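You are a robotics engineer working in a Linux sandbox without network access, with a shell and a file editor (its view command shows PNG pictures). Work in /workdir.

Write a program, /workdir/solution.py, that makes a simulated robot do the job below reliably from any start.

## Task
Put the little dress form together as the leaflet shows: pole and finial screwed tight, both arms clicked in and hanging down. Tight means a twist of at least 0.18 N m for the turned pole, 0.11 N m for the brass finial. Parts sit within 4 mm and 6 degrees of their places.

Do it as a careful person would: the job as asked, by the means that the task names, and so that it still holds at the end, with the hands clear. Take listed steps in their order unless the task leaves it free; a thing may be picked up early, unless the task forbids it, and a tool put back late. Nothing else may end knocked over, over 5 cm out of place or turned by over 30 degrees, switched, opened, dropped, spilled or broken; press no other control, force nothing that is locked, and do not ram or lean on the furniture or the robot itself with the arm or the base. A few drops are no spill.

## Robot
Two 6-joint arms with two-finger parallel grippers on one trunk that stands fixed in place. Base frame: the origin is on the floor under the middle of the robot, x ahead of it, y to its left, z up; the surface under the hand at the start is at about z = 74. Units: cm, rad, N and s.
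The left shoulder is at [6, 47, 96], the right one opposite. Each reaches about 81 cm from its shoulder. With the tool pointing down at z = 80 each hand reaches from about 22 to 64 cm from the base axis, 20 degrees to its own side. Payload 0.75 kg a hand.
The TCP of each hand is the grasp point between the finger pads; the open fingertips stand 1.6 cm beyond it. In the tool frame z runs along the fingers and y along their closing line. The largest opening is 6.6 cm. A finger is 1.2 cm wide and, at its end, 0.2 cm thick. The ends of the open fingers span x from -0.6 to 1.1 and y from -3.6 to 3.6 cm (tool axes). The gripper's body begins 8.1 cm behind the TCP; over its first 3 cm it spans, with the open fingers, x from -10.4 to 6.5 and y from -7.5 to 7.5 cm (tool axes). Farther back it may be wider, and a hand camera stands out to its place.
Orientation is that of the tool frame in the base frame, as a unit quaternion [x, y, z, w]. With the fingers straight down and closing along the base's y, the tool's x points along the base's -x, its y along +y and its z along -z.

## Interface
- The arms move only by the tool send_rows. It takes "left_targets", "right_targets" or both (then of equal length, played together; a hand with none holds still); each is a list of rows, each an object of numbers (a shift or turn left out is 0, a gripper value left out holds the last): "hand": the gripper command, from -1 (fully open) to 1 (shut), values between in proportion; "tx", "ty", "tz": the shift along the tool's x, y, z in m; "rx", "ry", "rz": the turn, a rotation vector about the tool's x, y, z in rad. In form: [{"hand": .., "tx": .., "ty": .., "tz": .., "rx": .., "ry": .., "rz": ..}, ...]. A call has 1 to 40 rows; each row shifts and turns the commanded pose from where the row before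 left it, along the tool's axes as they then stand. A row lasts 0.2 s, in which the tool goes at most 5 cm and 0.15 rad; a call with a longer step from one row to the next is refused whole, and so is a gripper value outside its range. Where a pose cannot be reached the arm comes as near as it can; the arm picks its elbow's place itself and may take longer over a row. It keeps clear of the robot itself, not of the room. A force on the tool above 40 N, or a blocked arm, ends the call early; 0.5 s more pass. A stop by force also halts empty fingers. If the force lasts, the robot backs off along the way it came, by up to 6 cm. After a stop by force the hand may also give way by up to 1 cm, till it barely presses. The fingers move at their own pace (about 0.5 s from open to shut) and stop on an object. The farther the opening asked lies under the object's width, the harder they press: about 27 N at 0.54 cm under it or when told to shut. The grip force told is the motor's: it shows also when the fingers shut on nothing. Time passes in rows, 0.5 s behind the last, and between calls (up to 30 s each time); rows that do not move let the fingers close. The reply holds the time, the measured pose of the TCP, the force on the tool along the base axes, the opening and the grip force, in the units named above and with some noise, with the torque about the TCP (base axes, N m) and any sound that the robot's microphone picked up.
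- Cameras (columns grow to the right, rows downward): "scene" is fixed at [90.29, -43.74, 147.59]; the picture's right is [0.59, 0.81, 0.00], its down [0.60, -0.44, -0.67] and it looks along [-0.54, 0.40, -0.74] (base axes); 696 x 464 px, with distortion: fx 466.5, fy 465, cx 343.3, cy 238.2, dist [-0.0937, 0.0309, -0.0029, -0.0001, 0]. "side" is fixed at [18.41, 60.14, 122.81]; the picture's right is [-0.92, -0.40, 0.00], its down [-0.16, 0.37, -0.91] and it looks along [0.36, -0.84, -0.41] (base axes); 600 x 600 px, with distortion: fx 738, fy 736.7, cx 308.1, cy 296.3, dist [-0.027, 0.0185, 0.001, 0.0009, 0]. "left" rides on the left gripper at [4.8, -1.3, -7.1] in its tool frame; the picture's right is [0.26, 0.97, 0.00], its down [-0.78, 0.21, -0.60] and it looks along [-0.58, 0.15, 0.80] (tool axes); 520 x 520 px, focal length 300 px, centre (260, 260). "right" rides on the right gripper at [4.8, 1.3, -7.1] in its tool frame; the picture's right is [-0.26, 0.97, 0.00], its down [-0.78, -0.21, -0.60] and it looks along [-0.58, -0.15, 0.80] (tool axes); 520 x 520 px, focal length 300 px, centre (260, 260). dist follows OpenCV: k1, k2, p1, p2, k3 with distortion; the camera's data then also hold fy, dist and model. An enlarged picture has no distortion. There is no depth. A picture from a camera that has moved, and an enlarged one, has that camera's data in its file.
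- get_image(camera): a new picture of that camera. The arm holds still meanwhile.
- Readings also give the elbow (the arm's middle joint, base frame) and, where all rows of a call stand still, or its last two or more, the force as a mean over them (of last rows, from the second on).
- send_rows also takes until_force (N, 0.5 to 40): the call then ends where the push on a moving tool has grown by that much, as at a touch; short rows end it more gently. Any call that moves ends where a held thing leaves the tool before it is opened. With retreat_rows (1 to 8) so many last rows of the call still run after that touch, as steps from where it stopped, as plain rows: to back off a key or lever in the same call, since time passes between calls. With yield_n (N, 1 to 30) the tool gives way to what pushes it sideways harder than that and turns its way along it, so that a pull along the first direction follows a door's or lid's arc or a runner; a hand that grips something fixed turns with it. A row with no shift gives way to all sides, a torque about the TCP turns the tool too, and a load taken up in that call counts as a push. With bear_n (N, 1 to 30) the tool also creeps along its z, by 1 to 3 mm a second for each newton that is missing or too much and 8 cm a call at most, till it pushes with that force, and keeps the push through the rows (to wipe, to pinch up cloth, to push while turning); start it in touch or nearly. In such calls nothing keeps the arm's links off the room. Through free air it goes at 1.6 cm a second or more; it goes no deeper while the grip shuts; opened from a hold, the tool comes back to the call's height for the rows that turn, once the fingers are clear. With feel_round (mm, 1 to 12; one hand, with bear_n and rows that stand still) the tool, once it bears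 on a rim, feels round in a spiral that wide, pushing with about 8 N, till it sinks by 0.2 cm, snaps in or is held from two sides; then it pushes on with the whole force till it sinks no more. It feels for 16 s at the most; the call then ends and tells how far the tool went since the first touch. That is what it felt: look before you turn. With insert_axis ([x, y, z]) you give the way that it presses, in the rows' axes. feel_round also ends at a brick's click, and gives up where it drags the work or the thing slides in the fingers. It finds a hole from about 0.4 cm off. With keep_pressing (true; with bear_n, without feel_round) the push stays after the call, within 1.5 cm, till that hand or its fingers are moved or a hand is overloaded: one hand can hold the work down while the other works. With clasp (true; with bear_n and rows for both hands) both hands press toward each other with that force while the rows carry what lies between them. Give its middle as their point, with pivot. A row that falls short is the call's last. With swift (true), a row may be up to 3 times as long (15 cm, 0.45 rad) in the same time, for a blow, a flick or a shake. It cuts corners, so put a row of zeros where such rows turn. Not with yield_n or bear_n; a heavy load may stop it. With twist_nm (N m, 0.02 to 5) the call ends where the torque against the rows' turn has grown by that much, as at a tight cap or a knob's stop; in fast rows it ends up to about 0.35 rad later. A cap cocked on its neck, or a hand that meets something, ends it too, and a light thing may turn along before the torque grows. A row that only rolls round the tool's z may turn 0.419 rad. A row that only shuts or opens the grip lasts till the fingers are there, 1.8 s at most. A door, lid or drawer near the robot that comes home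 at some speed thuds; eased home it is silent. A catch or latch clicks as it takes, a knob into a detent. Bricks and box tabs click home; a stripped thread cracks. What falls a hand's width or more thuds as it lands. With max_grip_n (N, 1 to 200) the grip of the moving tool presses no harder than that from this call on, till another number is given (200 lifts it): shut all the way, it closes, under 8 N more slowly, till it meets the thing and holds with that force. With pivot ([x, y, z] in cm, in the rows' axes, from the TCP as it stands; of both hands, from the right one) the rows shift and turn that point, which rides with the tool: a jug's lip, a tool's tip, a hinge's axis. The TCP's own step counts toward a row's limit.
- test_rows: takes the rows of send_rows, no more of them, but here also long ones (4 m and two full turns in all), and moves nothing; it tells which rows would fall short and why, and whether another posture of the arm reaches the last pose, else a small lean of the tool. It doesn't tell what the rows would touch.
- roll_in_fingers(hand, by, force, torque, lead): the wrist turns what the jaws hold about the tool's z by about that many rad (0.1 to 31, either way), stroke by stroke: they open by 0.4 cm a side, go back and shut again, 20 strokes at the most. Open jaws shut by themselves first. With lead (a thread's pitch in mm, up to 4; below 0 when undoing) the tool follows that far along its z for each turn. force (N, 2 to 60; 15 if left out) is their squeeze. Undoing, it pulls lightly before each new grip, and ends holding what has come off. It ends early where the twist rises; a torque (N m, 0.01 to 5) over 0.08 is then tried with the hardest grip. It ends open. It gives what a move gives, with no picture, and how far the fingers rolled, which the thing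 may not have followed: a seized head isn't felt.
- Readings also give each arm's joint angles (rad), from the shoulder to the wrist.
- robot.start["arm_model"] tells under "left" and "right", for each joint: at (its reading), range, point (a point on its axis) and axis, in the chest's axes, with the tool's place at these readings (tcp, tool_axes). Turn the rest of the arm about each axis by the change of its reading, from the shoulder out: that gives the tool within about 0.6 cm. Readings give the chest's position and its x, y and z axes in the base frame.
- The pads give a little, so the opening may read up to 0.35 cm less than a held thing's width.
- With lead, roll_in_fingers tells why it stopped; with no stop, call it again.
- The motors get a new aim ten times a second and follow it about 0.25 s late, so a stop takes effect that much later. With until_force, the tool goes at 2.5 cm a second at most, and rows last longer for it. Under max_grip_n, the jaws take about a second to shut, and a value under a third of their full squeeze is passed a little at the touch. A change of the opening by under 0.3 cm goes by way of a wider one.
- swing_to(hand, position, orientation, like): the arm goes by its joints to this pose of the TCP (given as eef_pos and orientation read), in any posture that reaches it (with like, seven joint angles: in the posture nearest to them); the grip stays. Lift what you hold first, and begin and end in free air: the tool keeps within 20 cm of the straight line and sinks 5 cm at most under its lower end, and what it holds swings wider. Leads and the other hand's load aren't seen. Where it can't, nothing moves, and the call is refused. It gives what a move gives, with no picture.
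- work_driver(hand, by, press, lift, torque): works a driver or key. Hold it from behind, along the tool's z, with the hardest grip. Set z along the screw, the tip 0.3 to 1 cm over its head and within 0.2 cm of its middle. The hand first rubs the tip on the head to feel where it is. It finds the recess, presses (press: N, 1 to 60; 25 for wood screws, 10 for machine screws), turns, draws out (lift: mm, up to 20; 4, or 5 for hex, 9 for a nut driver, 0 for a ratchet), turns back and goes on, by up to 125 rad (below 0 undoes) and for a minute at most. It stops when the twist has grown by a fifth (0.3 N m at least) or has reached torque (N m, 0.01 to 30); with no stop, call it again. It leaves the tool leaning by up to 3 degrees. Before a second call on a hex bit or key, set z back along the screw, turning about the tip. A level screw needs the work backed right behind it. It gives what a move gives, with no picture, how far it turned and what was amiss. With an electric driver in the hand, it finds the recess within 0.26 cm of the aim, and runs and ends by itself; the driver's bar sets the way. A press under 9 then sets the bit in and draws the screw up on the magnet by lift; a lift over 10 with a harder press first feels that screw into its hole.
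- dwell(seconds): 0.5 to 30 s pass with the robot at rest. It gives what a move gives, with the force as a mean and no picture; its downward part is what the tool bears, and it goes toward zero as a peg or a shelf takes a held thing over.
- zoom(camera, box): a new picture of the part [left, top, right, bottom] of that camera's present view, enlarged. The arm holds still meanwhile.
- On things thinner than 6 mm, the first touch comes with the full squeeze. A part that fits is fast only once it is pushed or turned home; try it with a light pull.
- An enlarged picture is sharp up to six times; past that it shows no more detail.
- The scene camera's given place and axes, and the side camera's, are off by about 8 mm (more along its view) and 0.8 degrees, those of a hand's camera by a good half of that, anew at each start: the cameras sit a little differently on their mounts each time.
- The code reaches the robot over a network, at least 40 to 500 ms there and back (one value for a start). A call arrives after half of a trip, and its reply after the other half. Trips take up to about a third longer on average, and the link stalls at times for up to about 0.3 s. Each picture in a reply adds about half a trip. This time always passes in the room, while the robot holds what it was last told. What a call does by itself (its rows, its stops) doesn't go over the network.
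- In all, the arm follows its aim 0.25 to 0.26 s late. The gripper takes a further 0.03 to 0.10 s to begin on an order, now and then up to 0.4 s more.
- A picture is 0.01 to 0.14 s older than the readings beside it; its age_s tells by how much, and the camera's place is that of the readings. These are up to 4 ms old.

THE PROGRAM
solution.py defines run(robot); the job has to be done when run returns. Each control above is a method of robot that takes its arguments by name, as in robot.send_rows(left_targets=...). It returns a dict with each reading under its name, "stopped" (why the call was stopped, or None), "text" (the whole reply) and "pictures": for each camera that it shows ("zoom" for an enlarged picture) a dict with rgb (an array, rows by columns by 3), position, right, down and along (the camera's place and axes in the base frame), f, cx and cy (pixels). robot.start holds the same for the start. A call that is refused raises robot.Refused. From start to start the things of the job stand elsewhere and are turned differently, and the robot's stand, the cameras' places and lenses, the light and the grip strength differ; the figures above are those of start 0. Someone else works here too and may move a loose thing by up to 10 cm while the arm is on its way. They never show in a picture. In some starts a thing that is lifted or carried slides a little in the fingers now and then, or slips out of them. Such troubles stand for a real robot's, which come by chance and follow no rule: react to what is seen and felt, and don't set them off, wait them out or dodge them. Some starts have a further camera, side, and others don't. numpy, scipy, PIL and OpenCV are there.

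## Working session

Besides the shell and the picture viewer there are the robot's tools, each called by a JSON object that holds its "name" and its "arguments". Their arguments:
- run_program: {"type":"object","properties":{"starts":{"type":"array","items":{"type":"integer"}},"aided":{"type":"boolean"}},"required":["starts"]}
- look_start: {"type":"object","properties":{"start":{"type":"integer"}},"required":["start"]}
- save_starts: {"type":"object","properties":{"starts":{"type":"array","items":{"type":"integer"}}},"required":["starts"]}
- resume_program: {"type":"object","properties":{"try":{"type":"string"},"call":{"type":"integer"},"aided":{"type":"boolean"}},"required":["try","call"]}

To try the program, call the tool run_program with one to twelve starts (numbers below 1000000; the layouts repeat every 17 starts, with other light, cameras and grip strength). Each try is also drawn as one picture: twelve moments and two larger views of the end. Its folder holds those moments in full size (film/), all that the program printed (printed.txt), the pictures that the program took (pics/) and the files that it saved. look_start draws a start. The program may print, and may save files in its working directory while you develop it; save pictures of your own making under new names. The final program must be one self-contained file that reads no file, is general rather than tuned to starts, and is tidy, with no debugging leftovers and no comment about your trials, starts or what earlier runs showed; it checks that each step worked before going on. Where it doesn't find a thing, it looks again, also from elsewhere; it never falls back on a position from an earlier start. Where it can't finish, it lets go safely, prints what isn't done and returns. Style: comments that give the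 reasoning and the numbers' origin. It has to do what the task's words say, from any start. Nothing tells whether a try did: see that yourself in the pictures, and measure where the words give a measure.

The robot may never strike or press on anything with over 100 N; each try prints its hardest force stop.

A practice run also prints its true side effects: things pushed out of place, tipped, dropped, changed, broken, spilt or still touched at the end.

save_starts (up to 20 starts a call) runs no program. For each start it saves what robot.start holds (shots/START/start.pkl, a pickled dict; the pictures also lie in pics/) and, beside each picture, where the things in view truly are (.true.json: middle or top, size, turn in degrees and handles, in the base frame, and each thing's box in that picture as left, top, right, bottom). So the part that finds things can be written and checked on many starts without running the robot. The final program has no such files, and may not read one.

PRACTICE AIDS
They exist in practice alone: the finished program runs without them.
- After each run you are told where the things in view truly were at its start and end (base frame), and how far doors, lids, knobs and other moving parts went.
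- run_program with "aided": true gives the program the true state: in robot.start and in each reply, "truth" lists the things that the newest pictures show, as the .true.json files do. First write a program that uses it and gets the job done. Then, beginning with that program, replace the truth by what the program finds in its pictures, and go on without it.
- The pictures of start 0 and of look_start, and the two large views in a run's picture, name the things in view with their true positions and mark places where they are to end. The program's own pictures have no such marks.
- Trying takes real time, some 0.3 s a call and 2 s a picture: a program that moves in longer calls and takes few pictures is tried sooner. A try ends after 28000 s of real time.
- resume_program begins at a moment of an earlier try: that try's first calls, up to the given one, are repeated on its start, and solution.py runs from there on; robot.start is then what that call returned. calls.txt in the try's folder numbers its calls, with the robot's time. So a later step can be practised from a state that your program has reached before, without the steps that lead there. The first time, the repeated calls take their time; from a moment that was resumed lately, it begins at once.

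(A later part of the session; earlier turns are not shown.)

View /tmp/m0.png

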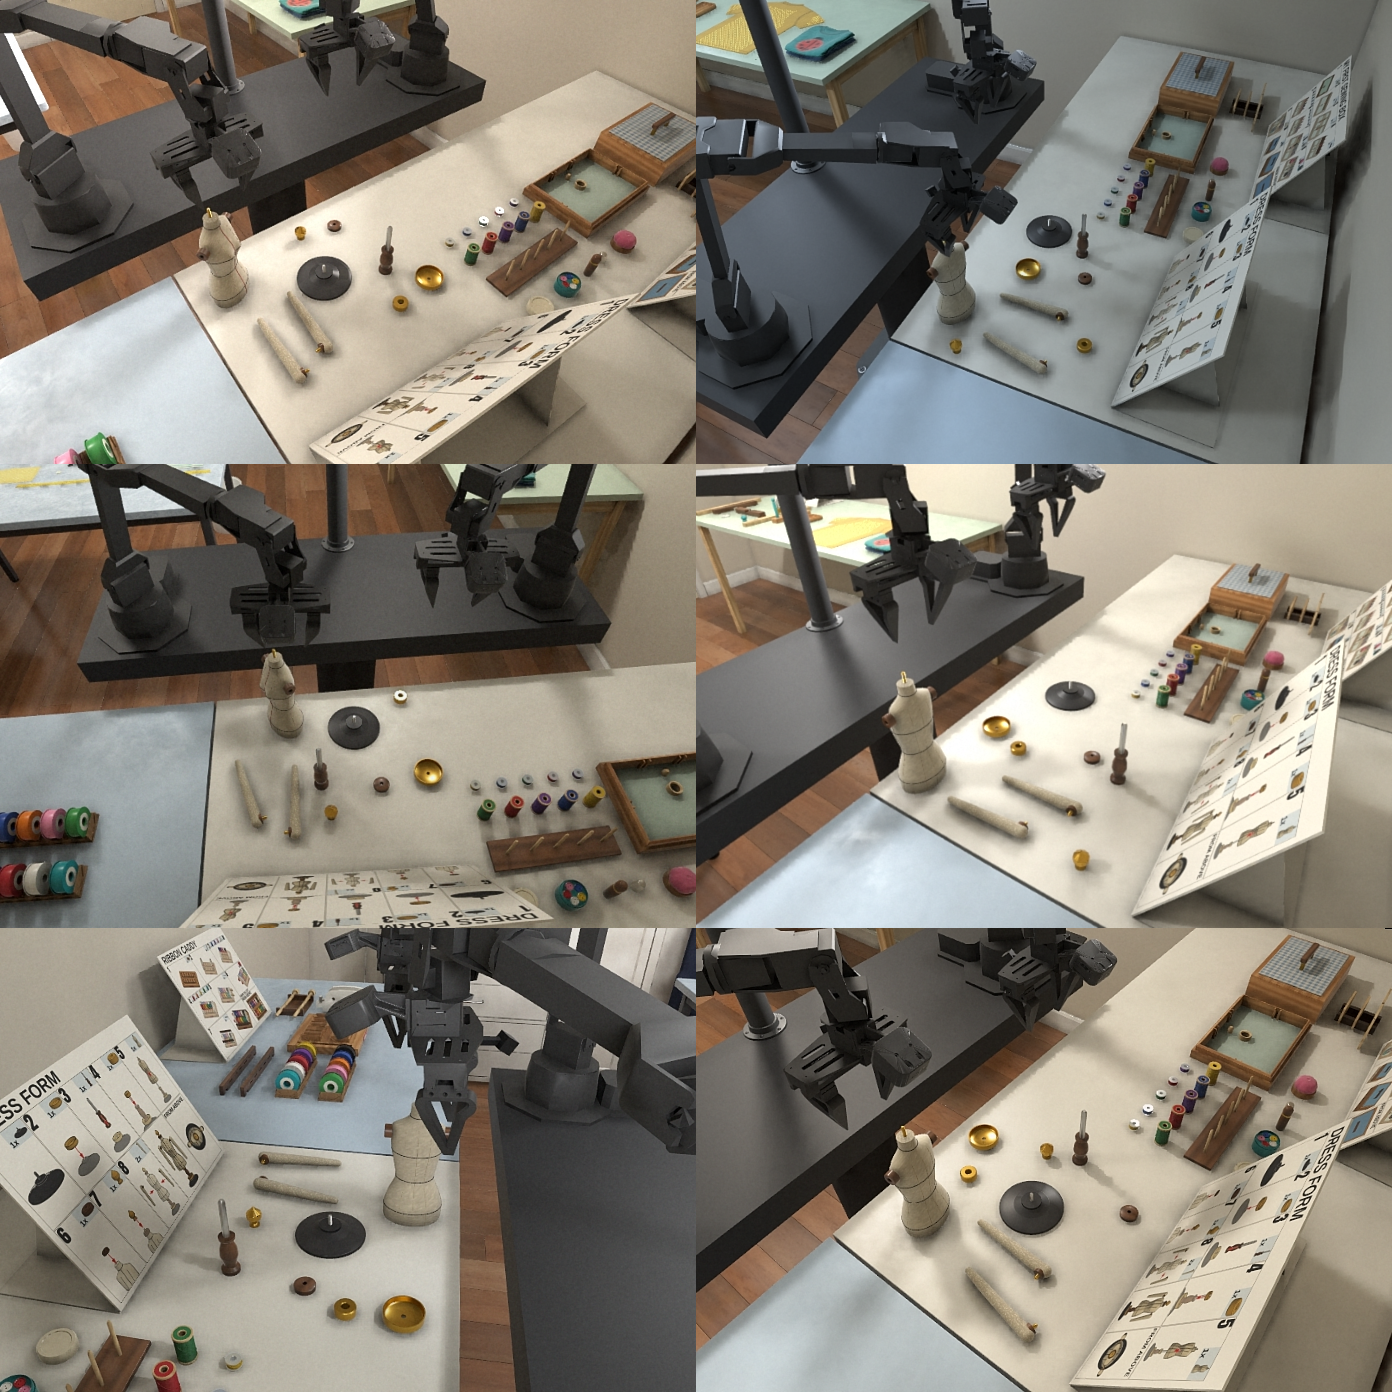

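View /tmp/m1.png

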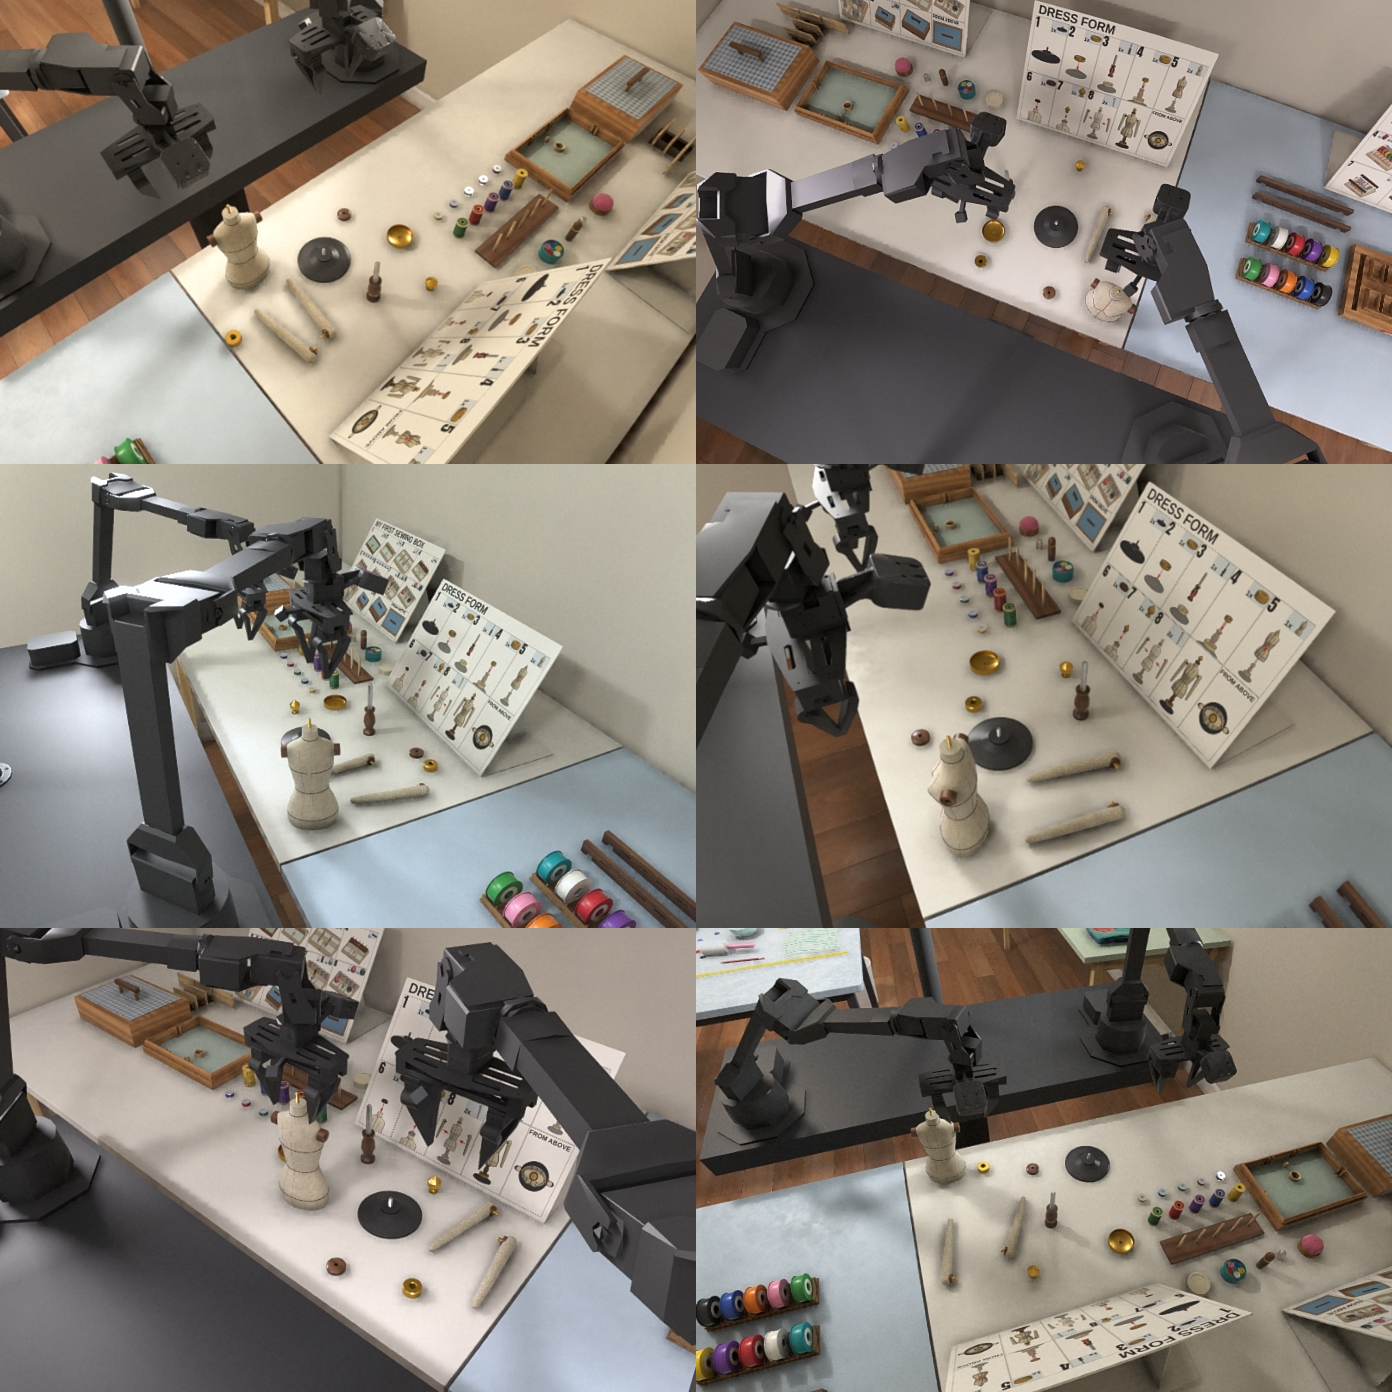

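View /tmp/m2.png

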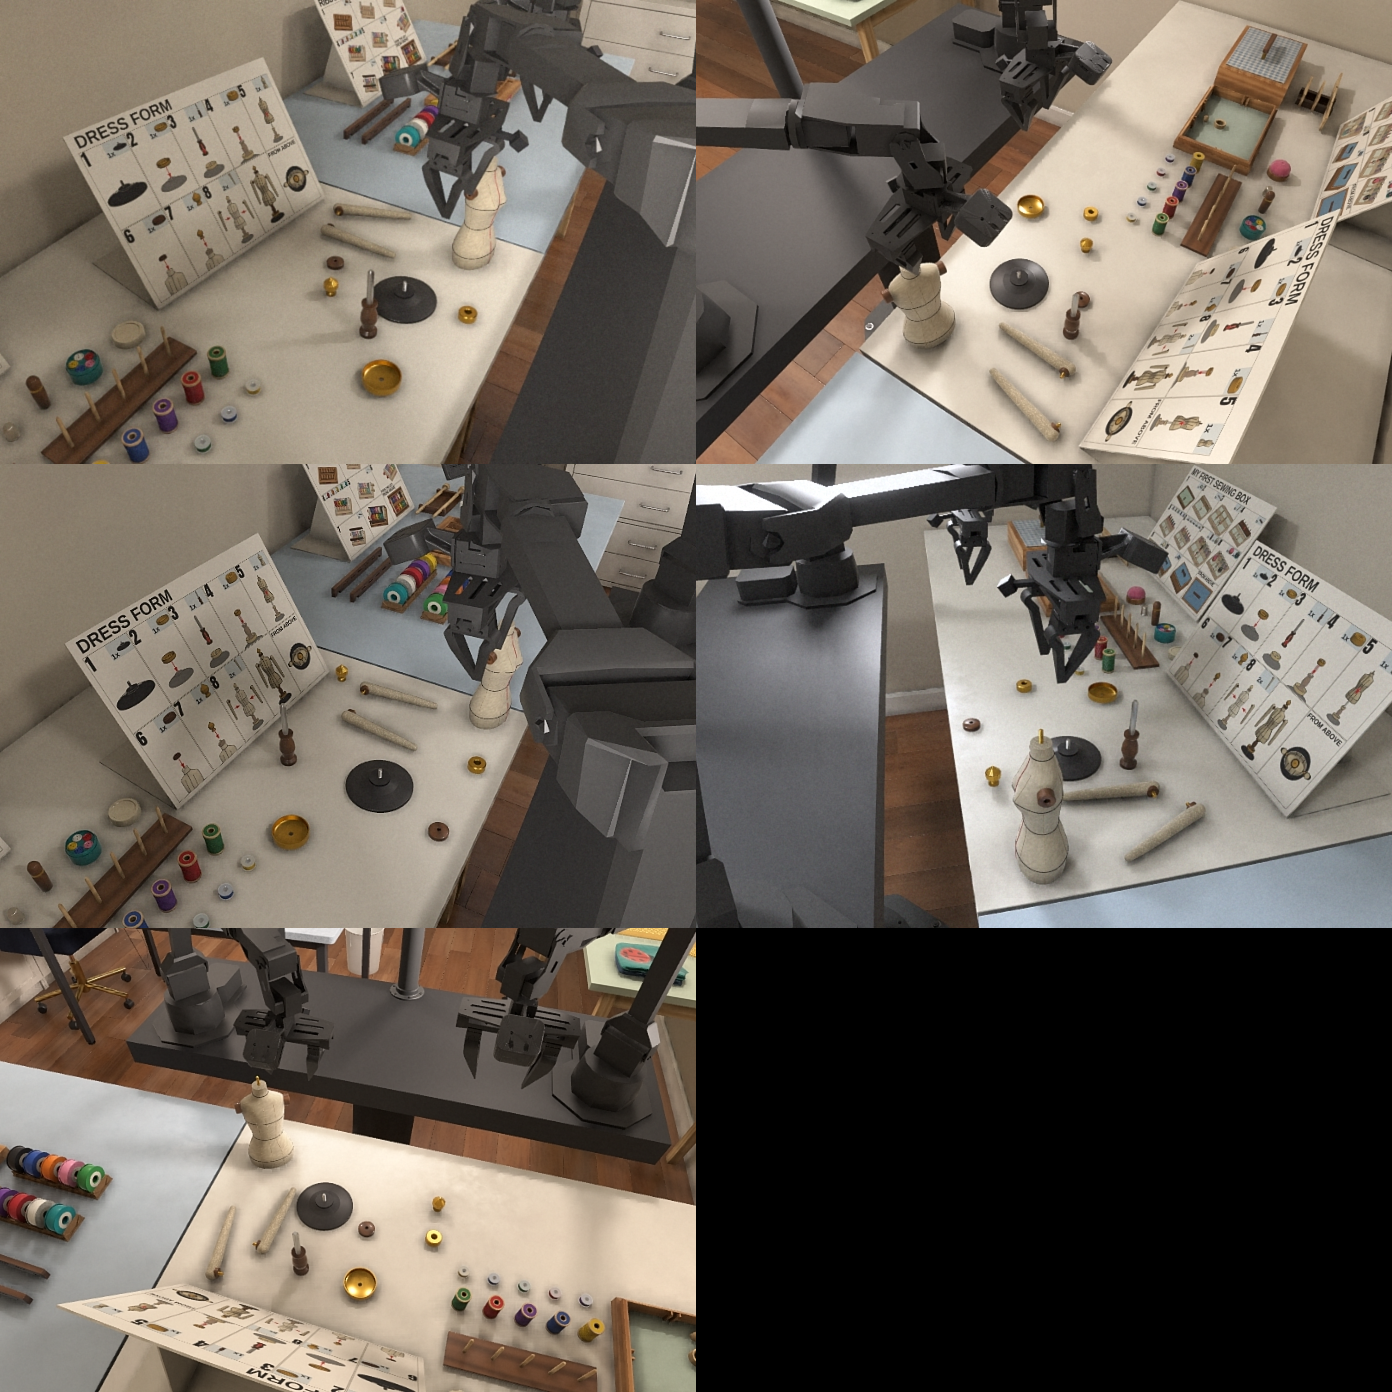

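```bash
cd /workdir; python3 -c "
import json,pickle,glob
names=['iron foot','pin dish','brass collar','turned pole','linen torso','neck cap','brass finial','padded arm']
for i in range(17):
    s=pickle.load(open(f'shots/{i}/start.pkl','rb'))
    T={}
    for f in glob.glob(f'shots/{i}/pics/*.true.json'):
        for t in json.load(open(f))['things']:
            T[(t['name'],tuple(t['centre']))]=t
    print('==',i,list(s['pictures']),s['left_eef_pos'],s['right_eef_pos'],s['pictures']['scene']['position'], s['chest position'])
    for n in names:
        for k,t in T.items():
            if k[0]==n: print('   ',n,t['centre'],t['size'],t['yaw'],t['tilt'],t['foot_top_z'], {a:b for a,b in t.items() if a not in ('name','centre','size','yaw','tilt','foot_top_z','box')} or '')
    print('   others',sorted(set(k[0] for k in T if k[0] not in names)))
"
```

```text
== 0 ['scene', 'right', 'left', 'side'] [28.83, 2.32, 105.69] [38.6, -27.53, 101.94] [ 90.29 -43.74 147.59] [0.01, -0.01, 95.98]
    iron foot [42.3, -12.1, 76.0] [11.0, 11.0, 4.0] -92.0 0 [74.0, 78.0] 
    pin dish [54.9, 4.4, 74.7] [5.6, 5.6, 1.4] 68.0 0 [74.0, 75.4] 
    brass collar [56.3, -4.2, 74.7] [3.0, 3.0, 1.4] 36.0 0 [74.0, 75.4] 
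    turned pole [47.8, -0.9, 80.3] [2.8, 2.8, 12.6] -90.0 0 [74.0, 86.6] 
    linen torso [33.9, -28.5, 84.9] [9.2, 6.9, 21.9] 128.0 0 [74.0, 95.9] 
    neck cap [31.9, -2.2, 74.5] [3.1, 3.1, 1.0] -25.0 0 [74.0, 75.0] 
    brass finial [30.3, -9.9, 75.8] [2.5, 2.5, 3.6] -157.0 0 [74.0, 77.6] 
    padded arm [51.2, -27.0, 74.9] [2.0, 15.5, 3.6] -5.0 90 [73.7, 76.1] 
    padded arm [49.1, -21.1, 74.9] [2.0, 15.5, 3.6] -180.0 90 [73.7, 76.1] 
   others ['cotton reel', 'full bobbin', 'satin ribbon reel']
== 1 ['scene', 'right', 'left', 'side'] [27.86, 7.95, 106.08] [36.33, -20.6, 97.5] [ 79.96 -81.46 170.07] [-0.01, 0.01, 96.0]
    iron foot [40.9, 10.0, 76.0] [11.0, 11.0, 4.0] -91.0 0 [74.0, 78.0] 
    pin dish [41.6, -3.6, 74.7] [5.6, 5.6, 1.4] -158.0 0 [74.0, 75.4] 
    brass collar [60.4, -17.9, 74.7] [3.0, 3.0, 1.4] -62.0 0 [74.0, 75.4] 
    turned pole [50.8, 6.1, 80.3] [2.8, 2.8, 12.6] -72.0 0 [74.0, 86.6] 
    linen torso [32.4, -19.4, 85.0] [9.2, 6.9, 21.9] -102.0 0 [74.0, 95.9] 
    neck cap [54.2, -1.0, 74.5] [3.1, 3.1, 1.0] -90.0 0 [74.0, 75.0] 
    brass finial [37.5, -28.6, 75.8] [2.5, 2.5, 3.6] 99.0 0 [74.0, 77.6] 
    padded arm [48.5, -24.2, 74.9] [2.0, 15.5, 3.6] -17.0 90 [73.7, 76.1] 
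    padded arm [46.9, -13.2, 74.9] [2.0, 15.5, 3.6] -175.0 90 [73.7, 76.1] 
   others ['cotton reel', 'full bobbin', 'satin ribbon reel']
== 2 ['scene', 'right', 'left', 'side'] [32.19, 14.76, 105.12] [32.56, -13.55, 99.62] [ 88.18  -9.37 152.1 ] [-0.01, 0.02, 96.0]
    iron foot [34.0, -2.0, 76.0] [11.0, 11.0, 4.0] 65.0 0 [74.0, 78.0] 
    pin dish [46.7, 11.2, 74.7] [5.6, 5.6, 1.4] -13.0 0 [74.0, 75.4] 
    brass collar [27.4, 9.1, 74.7] [3.0, 3.0, 1.4] 69.0 0 [74.0, 75.4] 
    turned pole [46.6, -9.7, 80.3] [2.8, 2.8, 12.6] -72.0 0 [74.0, 86.6] 
    linen torso [31.1, -16.1, 84.9] [9.2, 6.9, 21.9] 27.0 0 [74.0, 95.9] 
    neck cap [48.2, 1.7, 74.5] [3.1, 3.1, 1.0] 152.0 0 [74.0, 75.0] 
    brass finial [53.5, -8.4, 75.8] [2.5, 2.5, 3.6] 99.0 0 [74.0, 77.6] 
    padded arm [47.2, -23.3, 74.9] [2.0, 15.5, 3.6] 12.0 90 [73.7, 76.1] 
    padded arm [49.9, -15.6, 74.9] [2.0, 15.5, 3.6] -178.0 90 [73.7, 76.1] 
   others ['cotton reel', 'full bobbin']
== 3 ['scene', 'right', 'left', 'side'] [31.42, 16.36, 107.96] [31.37, -16.29, 103.35] [ 80.3  -57.27 133.21] [0.0, 0.02, 95.98]
    iron foot [38.4, 17.1, 76.0] [11.0, 11.0, 4.0] 107.0 0 [74.0, 78.0] 
    pin dish [31.9, -0.9, 74.7] [5.6, 5.6, 1.4] 126.0 0 [74.0, 75.4] 
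    brass collar [39.4, -3.9, 74.7] [3.0, 3.0, 1.4] 83.0 0 [74.0, 75.4] 
    turned pole [58.4, -0.7, 80.3] [2.8, 2.8, 12.6] -78.0 0 [74.0, 86.6] 
    linen torso [29.4, -18.7, 85.0] [9.2, 6.9, 21.9] -91.0 0 [74.0, 95.9] 
    neck cap [52.0, 1.5, 74.5] [3.1, 3.1, 1.0] 96.0 0 [74.0, 75.0] 
    brass finial [61.7, -19.9, 75.8] [2.5, 2.5, 3.6] 77.0 0 [74.0, 77.6] 
    padded arm [44.6, -19.6, 74.9] [2.0, 15.5, 3.6] -2.0 90 [73.7, 76.1] 
    padded arm [49.3, -12.1, 74.9] [2.0, 15.5, 3.6] -174.0 90 [73.7, 76.1] 
   others ['cotton reel', 'full bobbin']
== 4 ['scene', 'right', 'left', 'side'] [28.54, 4.21, 103.68] [35.88, -26.81, 102.5] [ 30.16  54.57 131.14] [-0.01, -0.0, 96.0]
    iron foot [43.5, -11.5, 76.0] [11.0, 11.0, 4.0] -89.0 0 [74.0, 78.0] 
    pin dish [30.9, 3.8, 74.7] [5.6, 5.6, 1.4] -108.0 0 [74.0, 75.4] 
    brass collar [38.6, 4.1, 74.7] [3.0, 3.0, 1.4] 24.0 0 [74.0, 75.4] 
    turned pole [56.2, -1.3, 80.3] [2.8, 2.8, 12.6] -91.0 0 [74.0, 86.6] 
    linen torso [31.4, -18.9, 84.9] [9.2, 6.9, 21.9] 3.0 0 [74.0, 95.9] 
    neck cap [44.9, 0.5, 74.5] [3.1, 3.1, 1.0] 108.0 0 [74.0, 75.0] 
    brass finial [55.8, -12.0, 75.8] [2.5, 2.5, 3.6] -31.0 0 [74.0, 77.6] 
    padded arm [52.8, -30.1, 74.9] [2.0, 15.5, 3.6] -1.0 90 [73.7, 76.1] 
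    padded arm [51.2, -21.5, 74.9] [2.0, 15.5, 3.6] 175.0 90 [73.7, 76.1] 
   others ['cotton reel', 'full bobbin', 'satin ribbon reel']
== 5 ['scene', 'right', 'left', 'side'] [37.3, 18.83, 100.61] [32.84, -12.97, 102.8] [ 79.45 -39.09 149.24] [0.0, -0.0, 96.0]
    iron foot [46.5, 2.9, 76.0] [11.0, 11.0, 4.0] -92.0 0 [74.0, 78.0] 
    pin dish [29.8, 9.8, 74.7] [5.6, 5.6, 1.4] 158.0 0 [74.0, 75.4] 
    brass collar [33.5, 1.5, 74.7] [3.0, 3.0, 1.4] -173.0 0 [74.0, 75.4] 
    turned pole [47.0, 16.6, 80.3] [2.8, 2.8, 12.6] -96.0 0 [74.0, 86.6] 
    linen torso [33.7, -9.2, 85.0] [9.2, 6.9, 21.9] -82.0 0 [74.0, 95.9] 
    neck cap [60.4, 11.6, 74.5] [3.1, 3.1, 1.0] -128.0 0 [74.0, 75.0] 
    brass finial [41.6, 13.7, 75.8] [2.5, 2.5, 3.6] -114.0 0 [74.0, 77.6] 
    padded arm [53.6, -13.6, 74.9] [2.0, 15.5, 3.6] -16.0 90 [73.7, 76.1] 
    padded arm [49.1, -6.1, 74.9] [2.0, 15.5, 3.6] -180.0 90 [73.7, 76.1] 
   others ['cotton reel', 'full bobbin']
== 6 ['scene', 'right', 'left', 'side'] [31.36, 16.42, 105.79] [32.02, -14.88, 103.04] [ 82.31 -26.87 153.09] [0.01, -0.01, 96.01]
    iron foot [42.4, 3.8, 76.0] [11.0, 11.0, 4.0] -92.0 0 [74.0, 78.0] 
    pin dish [48.9, 19.3, 74.7] [5.6, 5.6, 1.4] -108.0 0 [74.0, 75.4] 
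    brass collar [44.9, -20.1, 74.7] [3.0, 3.0, 1.4] 2.0 0 [74.0, 75.4] 
    turned pole [55.3, 5.5, 80.3] [2.8, 2.8, 12.6] -65.0 0 [74.0, 86.6] 
    linen torso [35.0, -9.7, 84.9] [9.2, 6.9, 21.9] -95.0 0 [74.0, 95.9] 
    neck cap [36.6, 14.5, 74.5] [3.1, 3.1, 1.0] -73.0 0 [74.0, 75.0] 
    brass finial [61.3, 15.3, 75.8] [2.5, 2.5, 3.6] -29.0 0 [74.0, 77.6] 
    padded arm [50.3, -11.9, 74.9] [2.0, 15.5, 3.6] 3.0 90 [73.7, 76.1] 
    padded arm [49.1, -6.1, 74.9] [2.0, 15.5, 3.6] -180.0 90 [73.7, 76.1] 
   others ['cotton reel', 'full bobbin', 'satin ribbon reel']
== 7 ['scene', 'right', 'left', 'side'] [34.76, 6.12, 103.25] [33.3, -25.22, 103.36] [ 13.34 -14.7  171.63] [0.0, 0.01, 96.03]
    iron foot [45.5, -6.8, 76.0] [11.0, 11.0, 4.0] -88.0 0 [74.0, 78.0] 
    pin dish [38.5, 6.9, 74.7] [5.6, 5.6, 1.4] -9.0 0 [74.0, 75.4] 
    brass collar [30.4, 6.7, 74.7] [3.0, 3.0, 1.4] -91.0 0 [74.0, 75.4] 
    turned pole [49.6, 7.3, 80.3] [2.8, 2.8, 12.6] -58.0 0 [74.0, 86.6] 
    linen torso [31.0, -24.0, 85.0] [9.2, 6.9, 21.9] -104.0 0 [74.0, 95.9] 
    neck cap [29.4, -11.2, 74.5] [3.1, 3.1, 1.0] 77.0 0 [74.0, 75.0] 
    brass finial [62.6, -6.8, 75.8] [2.5, 2.5, 3.6] 6.0 0 [74.0, 77.6] 
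    padded arm [49.4, -27.7, 74.9] [2.0, 15.5, 3.6] -3.0 90 [73.7, 76.1] 
    padded arm [47.2, -17.5, 74.9] [2.0, 15.5, 3.6] -176.0 90 [73.7, 76.1] 
   others ['cotton reel', 'full bobbin', 'satin ribbon reel']
== 8 ['scene', 'right', 'left', 'side'] [33.25, 12.0, 98.04] [34.98, -22.91, 105.93] [  4.69 -97.83 147.04] [-0.01, -0.0, 95.98]
    iron foot [40.8, 0.0, 76.0] [11.0, 11.0, 4.0] -77.0 0 [74.0, 78.0] 
    pin dish [53.0, 11.3, 74.7] [5.6, 5.6, 1.4] -101.0 0 [74.0, 75.4] 
    brass collar [60.4, -19.9, 74.7] [3.0, 3.0, 1.4] -170.0 0 [74.0, 75.4] 
    turned pole [55.1, -2.7, 80.3] [2.8, 2.8, 12.6] -68.0 0 [74.0, 86.6] 
    linen torso [32.9, -23.5, 84.9] [9.2, 6.9, 21.9] 159.0 0 [74.0, 95.9] 
    neck cap [60.3, -14.5, 74.5] [3.1, 3.1, 1.0] 111.0 0 [74.0, 75.0] 
    brass finial [43.0, 12.4, 75.8] [2.5, 2.5, 3.6] -66.0 0 [74.0, 77.6] 
    padded arm [48.5, -24.0, 74.9] [2.0, 15.5, 3.6] -19.0 90 [73.7, 76.1] 
    padded arm [43.4, -13.4, 74.9] [2.0, 15.5, 3.6] -175.0 90 [73.7, 76.1] 
   others ['cotton reel', 'full bobbin']
== 9 ['scene', 'right', 'left', 'side'] [35.24, 22.5, 105.28] [27.88, -7.43, 107.2] [ 30.62 -48.89 149.32] [-0.0, -0.01, 96.0]
    iron foot [48.5, 7.0, 76.0] [11.0, 11.0, 4.0] -90.0 0 [74.0, 78.0] 
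    pin dish [52.7, 25.3, 74.7] [5.6, 5.6, 1.4] 13.0 0 [74.0, 75.4] 
    brass collar [47.3, 16.4, 74.7] [3.0, 3.0, 1.4] 72.0 0 [74.0, 75.4] 
    turned pole [63.6, 7.3, 80.3] [2.8, 2.8, 12.6] -121.0 0 [74.0, 86.6] 
    linen torso [38.1, -6.1, 85.0] [9.2, 6.9, 21.9] -118.0 0 [74.0, 95.9] 
    neck cap [36.8, 13.1, 74.5] [3.1, 3.1, 1.0] -52.0 0 [74.0, 75.0] 
    brass finial [65.4, 17.1, 75.8] [2.5, 2.5, 3.6] -133.0 0 [74.0, 77.6] 
    padded arm [53.0, -11.6, 74.9] [2.0, 15.5, 3.6] -10.0 90 [73.7, 76.1] 
    padded arm [57.2, -3.6, 74.9] [2.0, 15.5, 3.6] 176.0 90 [73.7, 76.1] 
   others ['cotton reel', 'full bobbin']
== 10 ['scene', 'right', 'left', 'side'] [33.01, 12.62, 98.62] [32.86, -12.76, 104.7] [-11.82 -34.94 143.9 ] [0.01, -0.01, 96.0]
    iron foot [44.0, 2.9, 76.0] [11.0, 11.0, 4.0] -97.0 0 [74.0, 78.0] 
    pin dish [45.0, 26.5, 74.7] [5.6, 5.6, 1.4] -89.0 0 [74.0, 75.4] 
    brass collar [33.4, -9.2, 74.7] [3.0, 3.0, 1.4] 143.0 0 [74.0, 75.4] 
    turned pole [53.0, 14.7, 80.3] [2.8, 2.8, 12.6] -106.0 0 [74.0, 86.6] 
    linen torso [38.1, 17.1, 84.9] [9.2, 6.9, 21.9] 98.0 0 [74.0, 95.9] 
    neck cap [29.4, 2.4, 74.5] [3.1, 3.1, 1.0] -48.0 0 [74.0, 75.0] 
    brass finial [53.7, 0.4, 75.8] [2.5, 2.5, 3.6] 29.0 0 [74.0, 77.6] 
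    padded arm [43.8, -16.4, 74.9] [2.0, 15.5, 3.6] 3.0 90 [73.7, 76.1] 
    padded arm [48.7, -9.1, 74.9] [2.0, 15.5, 3.6] 173.0 90 [73.7, 76.1] 
   others ['cotton reel', 'full bobbin', 'leaflet']
== 11 ['scene', 'right', 'left', 'side'] [40.25, 41.71, 98.63] [35.07, -0.59, 97.17] [ 91.29  -4.16 155.12] [0.0, -0.01, 96.01]
    iron foot [37.2, 26.3, 76.0] [11.0, 11.0, 4.0] 17.0 0 [74.0, 78.0] 
    pin dish [59.3, 25.5, 74.7] [5.6, 5.6, 1.4] 116.0 0 [74.0, 75.4] 
    brass collar [31.5, 1.7, 74.7] [3.0, 3.0, 1.4] -62.0 0 [74.0, 75.4] 
    turned pole [50.2, 12.7, 80.3] [2.8, 2.8, 12.6] -113.0 0 [74.0, 86.6] 
    linen torso [30.0, -6.8, 84.9] [9.2, 6.9, 21.9] -97.0 0 [74.0, 95.9] 
    neck cap [35.2, 13.0, 74.5] [3.1, 3.1, 1.0] 106.0 0 [74.0, 75.0] 
    brass finial [60.7, 5.4, 75.8] [2.5, 2.5, 3.6] 35.0 0 [74.0, 77.6] 
    padded arm [50.9, -9.5, 74.9] [2.0, 15.5, 3.6] -18.0 90 [73.7, 76.1] 
    padded arm [48.8, 4.5, 74.9] [2.0, 15.5, 3.6] 157.0 90 [73.7, 76.1] 
   others ['cotton reel', 'full bobbin']
== 12 ['scene', 'right', 'left', 'side'] [31.74, 15.67, 102.09] [28.09, -6.62, 106.38] [ 14.27  71.97 139.16] [0.01, 0.01, 95.99]
    iron foot [40.6, 7.5, 76.0] [11.0, 11.0, 4.0] -88.0 0 [74.0, 78.0] 
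    pin dish [36.0, 24.2, 74.7] [5.6, 5.6, 1.4] 142.0 0 [74.0, 75.4] 
    brass collar [30.0, 6.1, 74.7] [3.0, 3.0, 1.4] -167.0 0 [74.0, 75.4] 
    turned pole [42.1, 16.8, 80.3] [2.8, 2.8, 12.6] -93.0 0 [74.0, 86.6] 
    linen torso [34.8, -9.3, 85.0] [9.2, 6.9, 21.9] -102.0 0 [74.0, 95.9] 
    neck cap [54.8, 5.5, 74.5] [3.1, 3.1, 1.0] 180.0 0 [74.0, 75.0] 
    brass finial [51.6, 12.2, 75.8] [2.5, 2.5, 3.6] 63.0 0 [74.0, 77.6] 
    padded arm [56.1, -10.5, 74.9] [2.0, 15.5, 3.6] 17.0 90 [73.7, 76.1] 
    padded arm [54.2, -2.0, 74.9] [2.0, 15.5, 3.6] -176.0 90 [73.7, 76.1] 
   others ['cotton reel', 'full bobbin']
== 13 ['scene', 'right', 'left', 'side'] [33.87, 10.03, 100.86] [36.17, -20.84, 99.42] [ 67.47 -46.12 150.91] [0.01, -0.01, 95.99]
    iron foot [39.5, -5.8, 76.0] [11.0, 11.0, 4.0] -110.0 0 [74.0, 78.0] 
    pin dish [31.4, 11.1, 74.7] [5.6, 5.6, 1.4] -113.0 0 [74.0, 75.4] 
    brass collar [42.9, 16.0, 74.7] [3.0, 3.0, 1.4] 24.0 0 [74.0, 75.4] 
    turned pole [52.6, -9.5, 80.3] [2.8, 2.8, 12.6] -113.0 0 [74.0, 86.6] 
    linen torso [31.8, -21.9, 85.0] [9.2, 6.9, 21.9] -113.0 0 [74.0, 95.9] 
    neck cap [51.0, -2.9, 74.5] [3.1, 3.1, 1.0] -163.0 0 [74.0, 75.0] 
    brass finial [46.2, 7.8, 75.8] [2.5, 2.5, 3.6] 1.0 0 [74.0, 77.6] 
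    padded arm [52.5, -24.0, 74.9] [2.0, 15.5, 3.6] -20.0 90 [73.7, 76.1] 
    padded arm [49.1, -16.1, 74.9] [2.0, 15.5, 3.6] -180.0 90 [73.7, 76.1] 
   others ['cotton reel', 'full bobbin']
== 14 ['scene', 'right', 'left', 'side'] [27.2, 10.01, 107.14] [31.55, -15.93, 107.12] [ 14.95  62.79 144.7 ] [0.0, -0.02, 96.0]
    iron foot [40.7, 7.3, 76.0] [11.0, 11.0, 4.0] 83.0 0 [74.0, 78.0] 
    pin dish [48.0, 22.3, 74.7] [5.6, 5.6, 1.4] 173.0 0 [74.0, 75.4] 
    brass collar [28.2, -3.9, 74.7] [3.0, 3.0, 1.4] 83.0 0 [74.0, 75.4] 
    turned pole [56.9, 9.3, 80.3] [2.8, 2.8, 12.6] -111.0 0 [74.0, 86.6] 
    linen torso [30.7, -17.9, 84.9] [9.2, 6.9, 21.9] -100.0 0 [74.0, 95.9] 
    neck cap [28.8, 11.5, 74.5] [3.1, 3.1, 1.0] 166.0 0 [74.0, 75.0] 
    brass finial [59.7, -14.4, 75.8] [2.5, 2.5, 3.6] -2.0 0 [74.0, 77.6] 
    padded arm [47.2, -13.2, 74.9] [2.0, 15.5, 3.6] 2.0 90 [73.7, 76.1] 
    padded arm [46.2, -4.2, 74.9] [2.0, 15.5, 3.6] 179.0 90 [73.7, 76.1] 
   others ['full bobbin']
== 15 ['scene', 'right', 'left', 'side'] [34.3, 8.18, 100.46] [40.73, -24.69, 102.5] [ 27.   -79.15 136.22] [-0.0, -0.01, 96.0]
    iron foot [46.6, -10.4, 76.0] [11.0, 11.0, 4.0] -82.0 0 [74.0, 78.0] 
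    pin dish [57.6, 5.9, 74.7] [5.6, 5.6, 1.4] 5.0 0 [74.0, 75.4] 
    brass collar [43.5, 11.4, 74.7] [3.0, 3.0, 1.4] -159.0 0 [74.0, 75.4] 
    turned pole [55.8, -13.8, 80.3] [2.8, 2.8, 12.6] -92.0 0 [74.0, 86.6] 
    linen torso [38.1, -29.6, 84.9] [9.2, 6.9, 21.9] -96.0 0 [74.0, 95.9] 
    neck cap [32.2, 1.5, 74.5] [3.1, 3.1, 1.0] 80.0 0 [74.0, 75.0] 
    brass finial [33.9, -13.7, 75.8] [2.5, 2.5, 3.6] 130.0 0 [74.0, 77.6] 
    padded arm [55.6, -29.0, 74.9] [2.0, 15.5, 3.6] 20.0 90 [73.7, 76.1] 
    padded arm [50.6, -20.9, 74.9] [2.0, 15.5, 3.6] 179.0 90 [73.7, 76.1] 
   others ['cotton reel', 'full bobbin']
== 16 ['scene', 'right', 'left', 'side'] [35.56, 22.05, 106.35] [33.44, -11.14, 97.8] [ 90.29  13.69 148.7 ] [-0.0, -0.0, 96.01]
    iron foot [43.5, -3.0, 76.0] [11.0, 11.0, 4.0] -90.0 0 [74.0, 78.0] 
    pin dish [57.5, 7.7, 74.7] [5.6, 5.6, 1.4] -81.0 0 [74.0, 75.4] 
    brass collar [45.3, 18.4, 74.7] [3.0, 3.0, 1.4] 18.0 0 [74.0, 75.4] 
    turned pole [57.3, -3.1, 80.3] [2.8, 2.8, 12.6] -73.0 0 [74.0, 86.6] 
    linen torso [34.5, -17.4, 85.0] [9.2, 6.9, 21.9] -60.0 0 [74.0, 95.9] 
    neck cap [46.6, 6.1, 74.5] [3.1, 3.1, 1.0] 102.0 0 [74.0, 75.0] 
    brass finial [38.1, 18.1, 75.8] [2.5, 2.5, 3.6] 120.0 0 [74.0, 77.6] 
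    padded arm [56.3, -17.9, 74.9] [2.0, 15.5, 3.6] 4.0 90 [73.7, 76.1] 
    padded arm [49.1, -11.1, 74.9] [2.0, 15.5, 3.6] -180.0 90 [73.7, 76.1] 
   others ['cotton reel', 'full bobbin']
```

```bash
cd /workdir; cat > solution.py <<'EOF'
import numpy as np
def run(robot):
    s=robot.start
    print(s.keys())
    print([m for m in dir(robot) if not m.startswith('_')])
    r=robot.zoom(camera='scene',box=[370,10,670,310])
    print(r['text']); print({k:v for k,v in r['pictures']['zoom'].items() if k!='rgb'}, r['pictures']['zoom']['rgb'].shape)
    for b in ([400,20,520,140],[470,80,590,200],[530,120,650,240],[370,100,490,220],[440,160,560,280],[470,180,590,300]):
        robot.zoom(camera='scene',box=b)
    for b in ([230,260,330,400],[320,280,440,400],[330,170,430,270],[250,170,330,250],[190,240,290,340]):
        robot.zoom(camera='scene',box=b)
    r=robot.send_rows(left_targets=[{'tz':-0.01}]*2)
    print(r['text']); print(r.keys(), r['pictures'].keys())
EOF
```

```text
(no output)
```

{"name": "run_program", "arguments": {"starts": [9], "aided": true}}

```text
start 9: the program ran to its end; ended at 3 s after 13 calls; force stops 0; side effects: none; picture: runs/002_start9/film.png
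truly, at the start (base frame, cm): iron foot middle [48.5, 7.0, 76.0], turned -90.0 degrees; pin dish middle [52.7, 25.3, 74.7], turned 13.0 degrees; brass collar middle [47.3, 16.4, 74.7], turned 72.0 degrees; linen torso middle [38.1, -6.1, 85.0], turned -118.0 degrees; neck cap middle [36.8, 13.1, 74.5], turned -52.0 degrees; padded arm middle [53.0, -11.6, 74.9], turned -10.0 degrees; padded arm middle [57.2, -3.6, 74.9], turned 176.0 degrees; turned pole middle [63.6, 7.3, 80.3], turned -121.0 degrees; brass finial middle [65.4, 17.1, 75.8], turned -133.0 degrees; full bobbin middle [55.5, 34.7, 74.6], turned -90.0 degrees; full bobbin middle [55.5, 40.0, 74.6], turned -90.0 degrees; cotton reel middle [61.5, 34.7, 76.2], turned -90.0 degrees; cotton reel middle [61.5, 40.0, 76.2], turned -90.0 degrees; full bobbin middle [55.5, 45.3, 74.6], turned -90.0 degrees
truly, at the end (base frame, cm): iron foot middle [48.5, 7.0, 76.0], turned -90.0 degrees; pin dish middle [52.7, 25.3, 74.7], turned 13.0 degrees; brass collar middle [47.3, 16.4, 74.7], turned 72.0 degrees; linen torso middle [38.1, -6.1, 85.0], turned -118.0 degrees; neck cap middle [36.8, 13.1, 74.5], turned -52.0 degrees; padded arm middle [53.0, -11.6, 74.9], turned -10.0 degrees; padded arm middle [57.2, -3.6, 74.9], turned 176.0 degrees; turned pole middle [63.6, 7.3, 80.3], turned -121.0 degrees; brass finial middle [65.4, 17.1, 75.8], turned -133.0 degrees; full bobbin middle [55.5, 34.7, 74.6], turned -90.0 degrees; full bobbin middle [55.5, 40.0, 74.6], turned -90.0 degrees; cotton reel middle [61.5, 34.7, 76.2], turned -90.0 degrees; cotton reel middle [61.5, 40.0, 76.2], turned -90.0 degrees; full bobbin middle [55.5, 45.3, 74.6], turned -90.0 degrees
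dict_keys(['stopped', 'text', 't', 'left_eef_pos', 'left_orientation', 'left_wrist_force', 'left_moment', 'left_finger_gap', 'left_grasp_force', 'left_joint angles', 'left_elbow', 'right_eef_pos', 'right_orientation', 'right_wrist_force', 'right_moment', 'right_finger_gap', 'right_grasp_force', 'right_joint angles', 'right_elbow', 'chest position', 'chest axes', 'truth', 'pictures', 'arm_model'])
['Refused', 'start']
1.47 times; it has an f, cx and cy of its own
{'position': array([ 30.62, -48.89, 149.32]), 'right': array([ 0.9147, -0.4041,  0.    ]), 'down': array([-0.2988, -0.6764, -0.6732]), 'along': array([ 0.2721,  0.6158, -0.7394]), 'f': 848.0, 'cx': 139.9, 'cy': 349.2, 'age_s': 0.087} (460, 696, 3)
t: 2.5
left_eef_pos: [35.07, 22.56, 107.1]
left_orientation: [0.002, 1.0, 0.009, -0.012]
left_wrist_force: [-4.0, 2.0, -2.3]
left_moment: [-0.02, -0.05, 0.02]
left_finger_gap: 6.61
left_grasp_force: 0.0
left_joint angles: [0.698, 0.089, 0.0, 1.424, 0.003, 1.658, 0.695]
left_elbow: [12.61, 41.48, 125.3]
right_eef_pos: [27.87, -7.42, 107.2]
right_orientation: [-0.003, 1.0, -0.009, -0.006]
right_wrist_force: [0.2, -0.1, 0.0]
right_moment: [-0.03, -0.05, -0.03]
right_finger_gap: 6.61
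right_grasp_force: 0.0
right_joint angles: [1.065, 0.358, 0.0, 1.04, 0.002, 1.765, 1.059]
right_elbow: [13.83, -32.91, 122.01]
left joints allow a turn about the tool's z of: [3.665, -2.269]
chest position: [-0.0, -0.01, 96.0]
chest axes: [[1.0, 0.0, 0.0], [0.0, 1.0, 0.0], [0.0, 0.0, 1.0]]
dict_keys(['stopped', 'text', 't', 'left_eef_pos', 'left_orientation', 'left_wrist_force', 'left_moment', 'left_finger_gap', 'left_grasp_force', 'left_joint angles', 'left_elbow', 'right_eef_pos', 'right_orientation', 'right_wrist_force', 'right_moment', 'right_finger_gap', 'right_grasp_force', 'right_joint angles', 'right_elbow', "left joints allow a turn about the tool's z of", 'chest position', 'chest axes', 'truth', 'pictures']) dict_keys([])
```

```bash
cd /workdir; ls -R runs/002_start9; cat runs/002_start9/calls.txt; python3 -c "
from PIL import Image
import glob
fs=sorted(glob.glob('runs/002_start9/pics/*zoom*.png'))
print(fs)
ims=[Image.open(f) for f in fs]
print([i.size for i in ims])
for k in range(2):
    W=Image.new('RGB',(696*2,464*3))
    for j,im in enumerate(ims[k*7:k*7+7][-6:]): W.paste(im,((j%2)*696,(j//2)*464))
    W.save(f'/tmp/m{k}.png')
"
```

```text
runs/002_start9:
calls.txt
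film
film.png
pics
printed.txt
solution.py

runs/002_start9/film:
00_0s.png
01_0s.png
02_0s.png
03_0s.png
04_0s.png
05_0s.png
06_3s.png
07_3s.png
08_3s.png
09_3s.png
10_3s.png
11_3s.png

runs/002_start9/pics:
000_left.json
000_left.png
000_right.json
000_right.png
000_scene.json
000_scene.png
000_side.json
000_side.png
001_zoom.json
001_zoom.png
002_zoom.json
002_zoom.png
003_zoom.json
003_zoom.png
004_zoom.json
004_zoom.png
005_zoom.json
005_zoom.png
006_zoom.json
006_zoom.png
007_zoom.json
007_zoom.png
008_zoom.json
008_zoom.png
009_zoom.json
009_zoom.png
010_zoom.json
010_zoom.png
011_zoom.json
011_zoom.png
012_zoom.json
012_zoom.png
1 0.1 s zoom
2 0.2 s zoom
3 0.3 s zoom
4 0.4 s zoom
5 0.6 s zoom
6 0.7 s zoom
7 0.8 s zoom
8 0.9 s zoom
9 1.1 s zoom
10 1.2 s zoom
11 1.3 s zoom
12 1.5 s zoom
13 2.5 s send_rows
['runs/002_start9/pics/001_zoom.png', 'runs/002_start9/pics/002_zoom.png', 'runs/002_start9/pics/003_zoom.png', 'runs/002_start9/pics/004_zoom.png', 'runs/002_start9/pics/005_zoom.png', 'runs/002_start9/pics/006_zoom.png', 'runs/002_start9/pics/007_zoom.png', 'runs/002_start9/pics/008_zoom.png', 'runs/002_start9/pics/009_zoom.png', 'runs/002_start9/pics/010_zoom.png', 'runs/002_start9/pics/011_zoom.png', 'runs/002_start9/pics/012_zoom.png']
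[(696, 460), (696, 460), (696, 460), (696, 460), (696, 460), (696, 460), (696, 460), (696, 460), (696, 460), (696, 460), (696, 460), (696, 460)]
```

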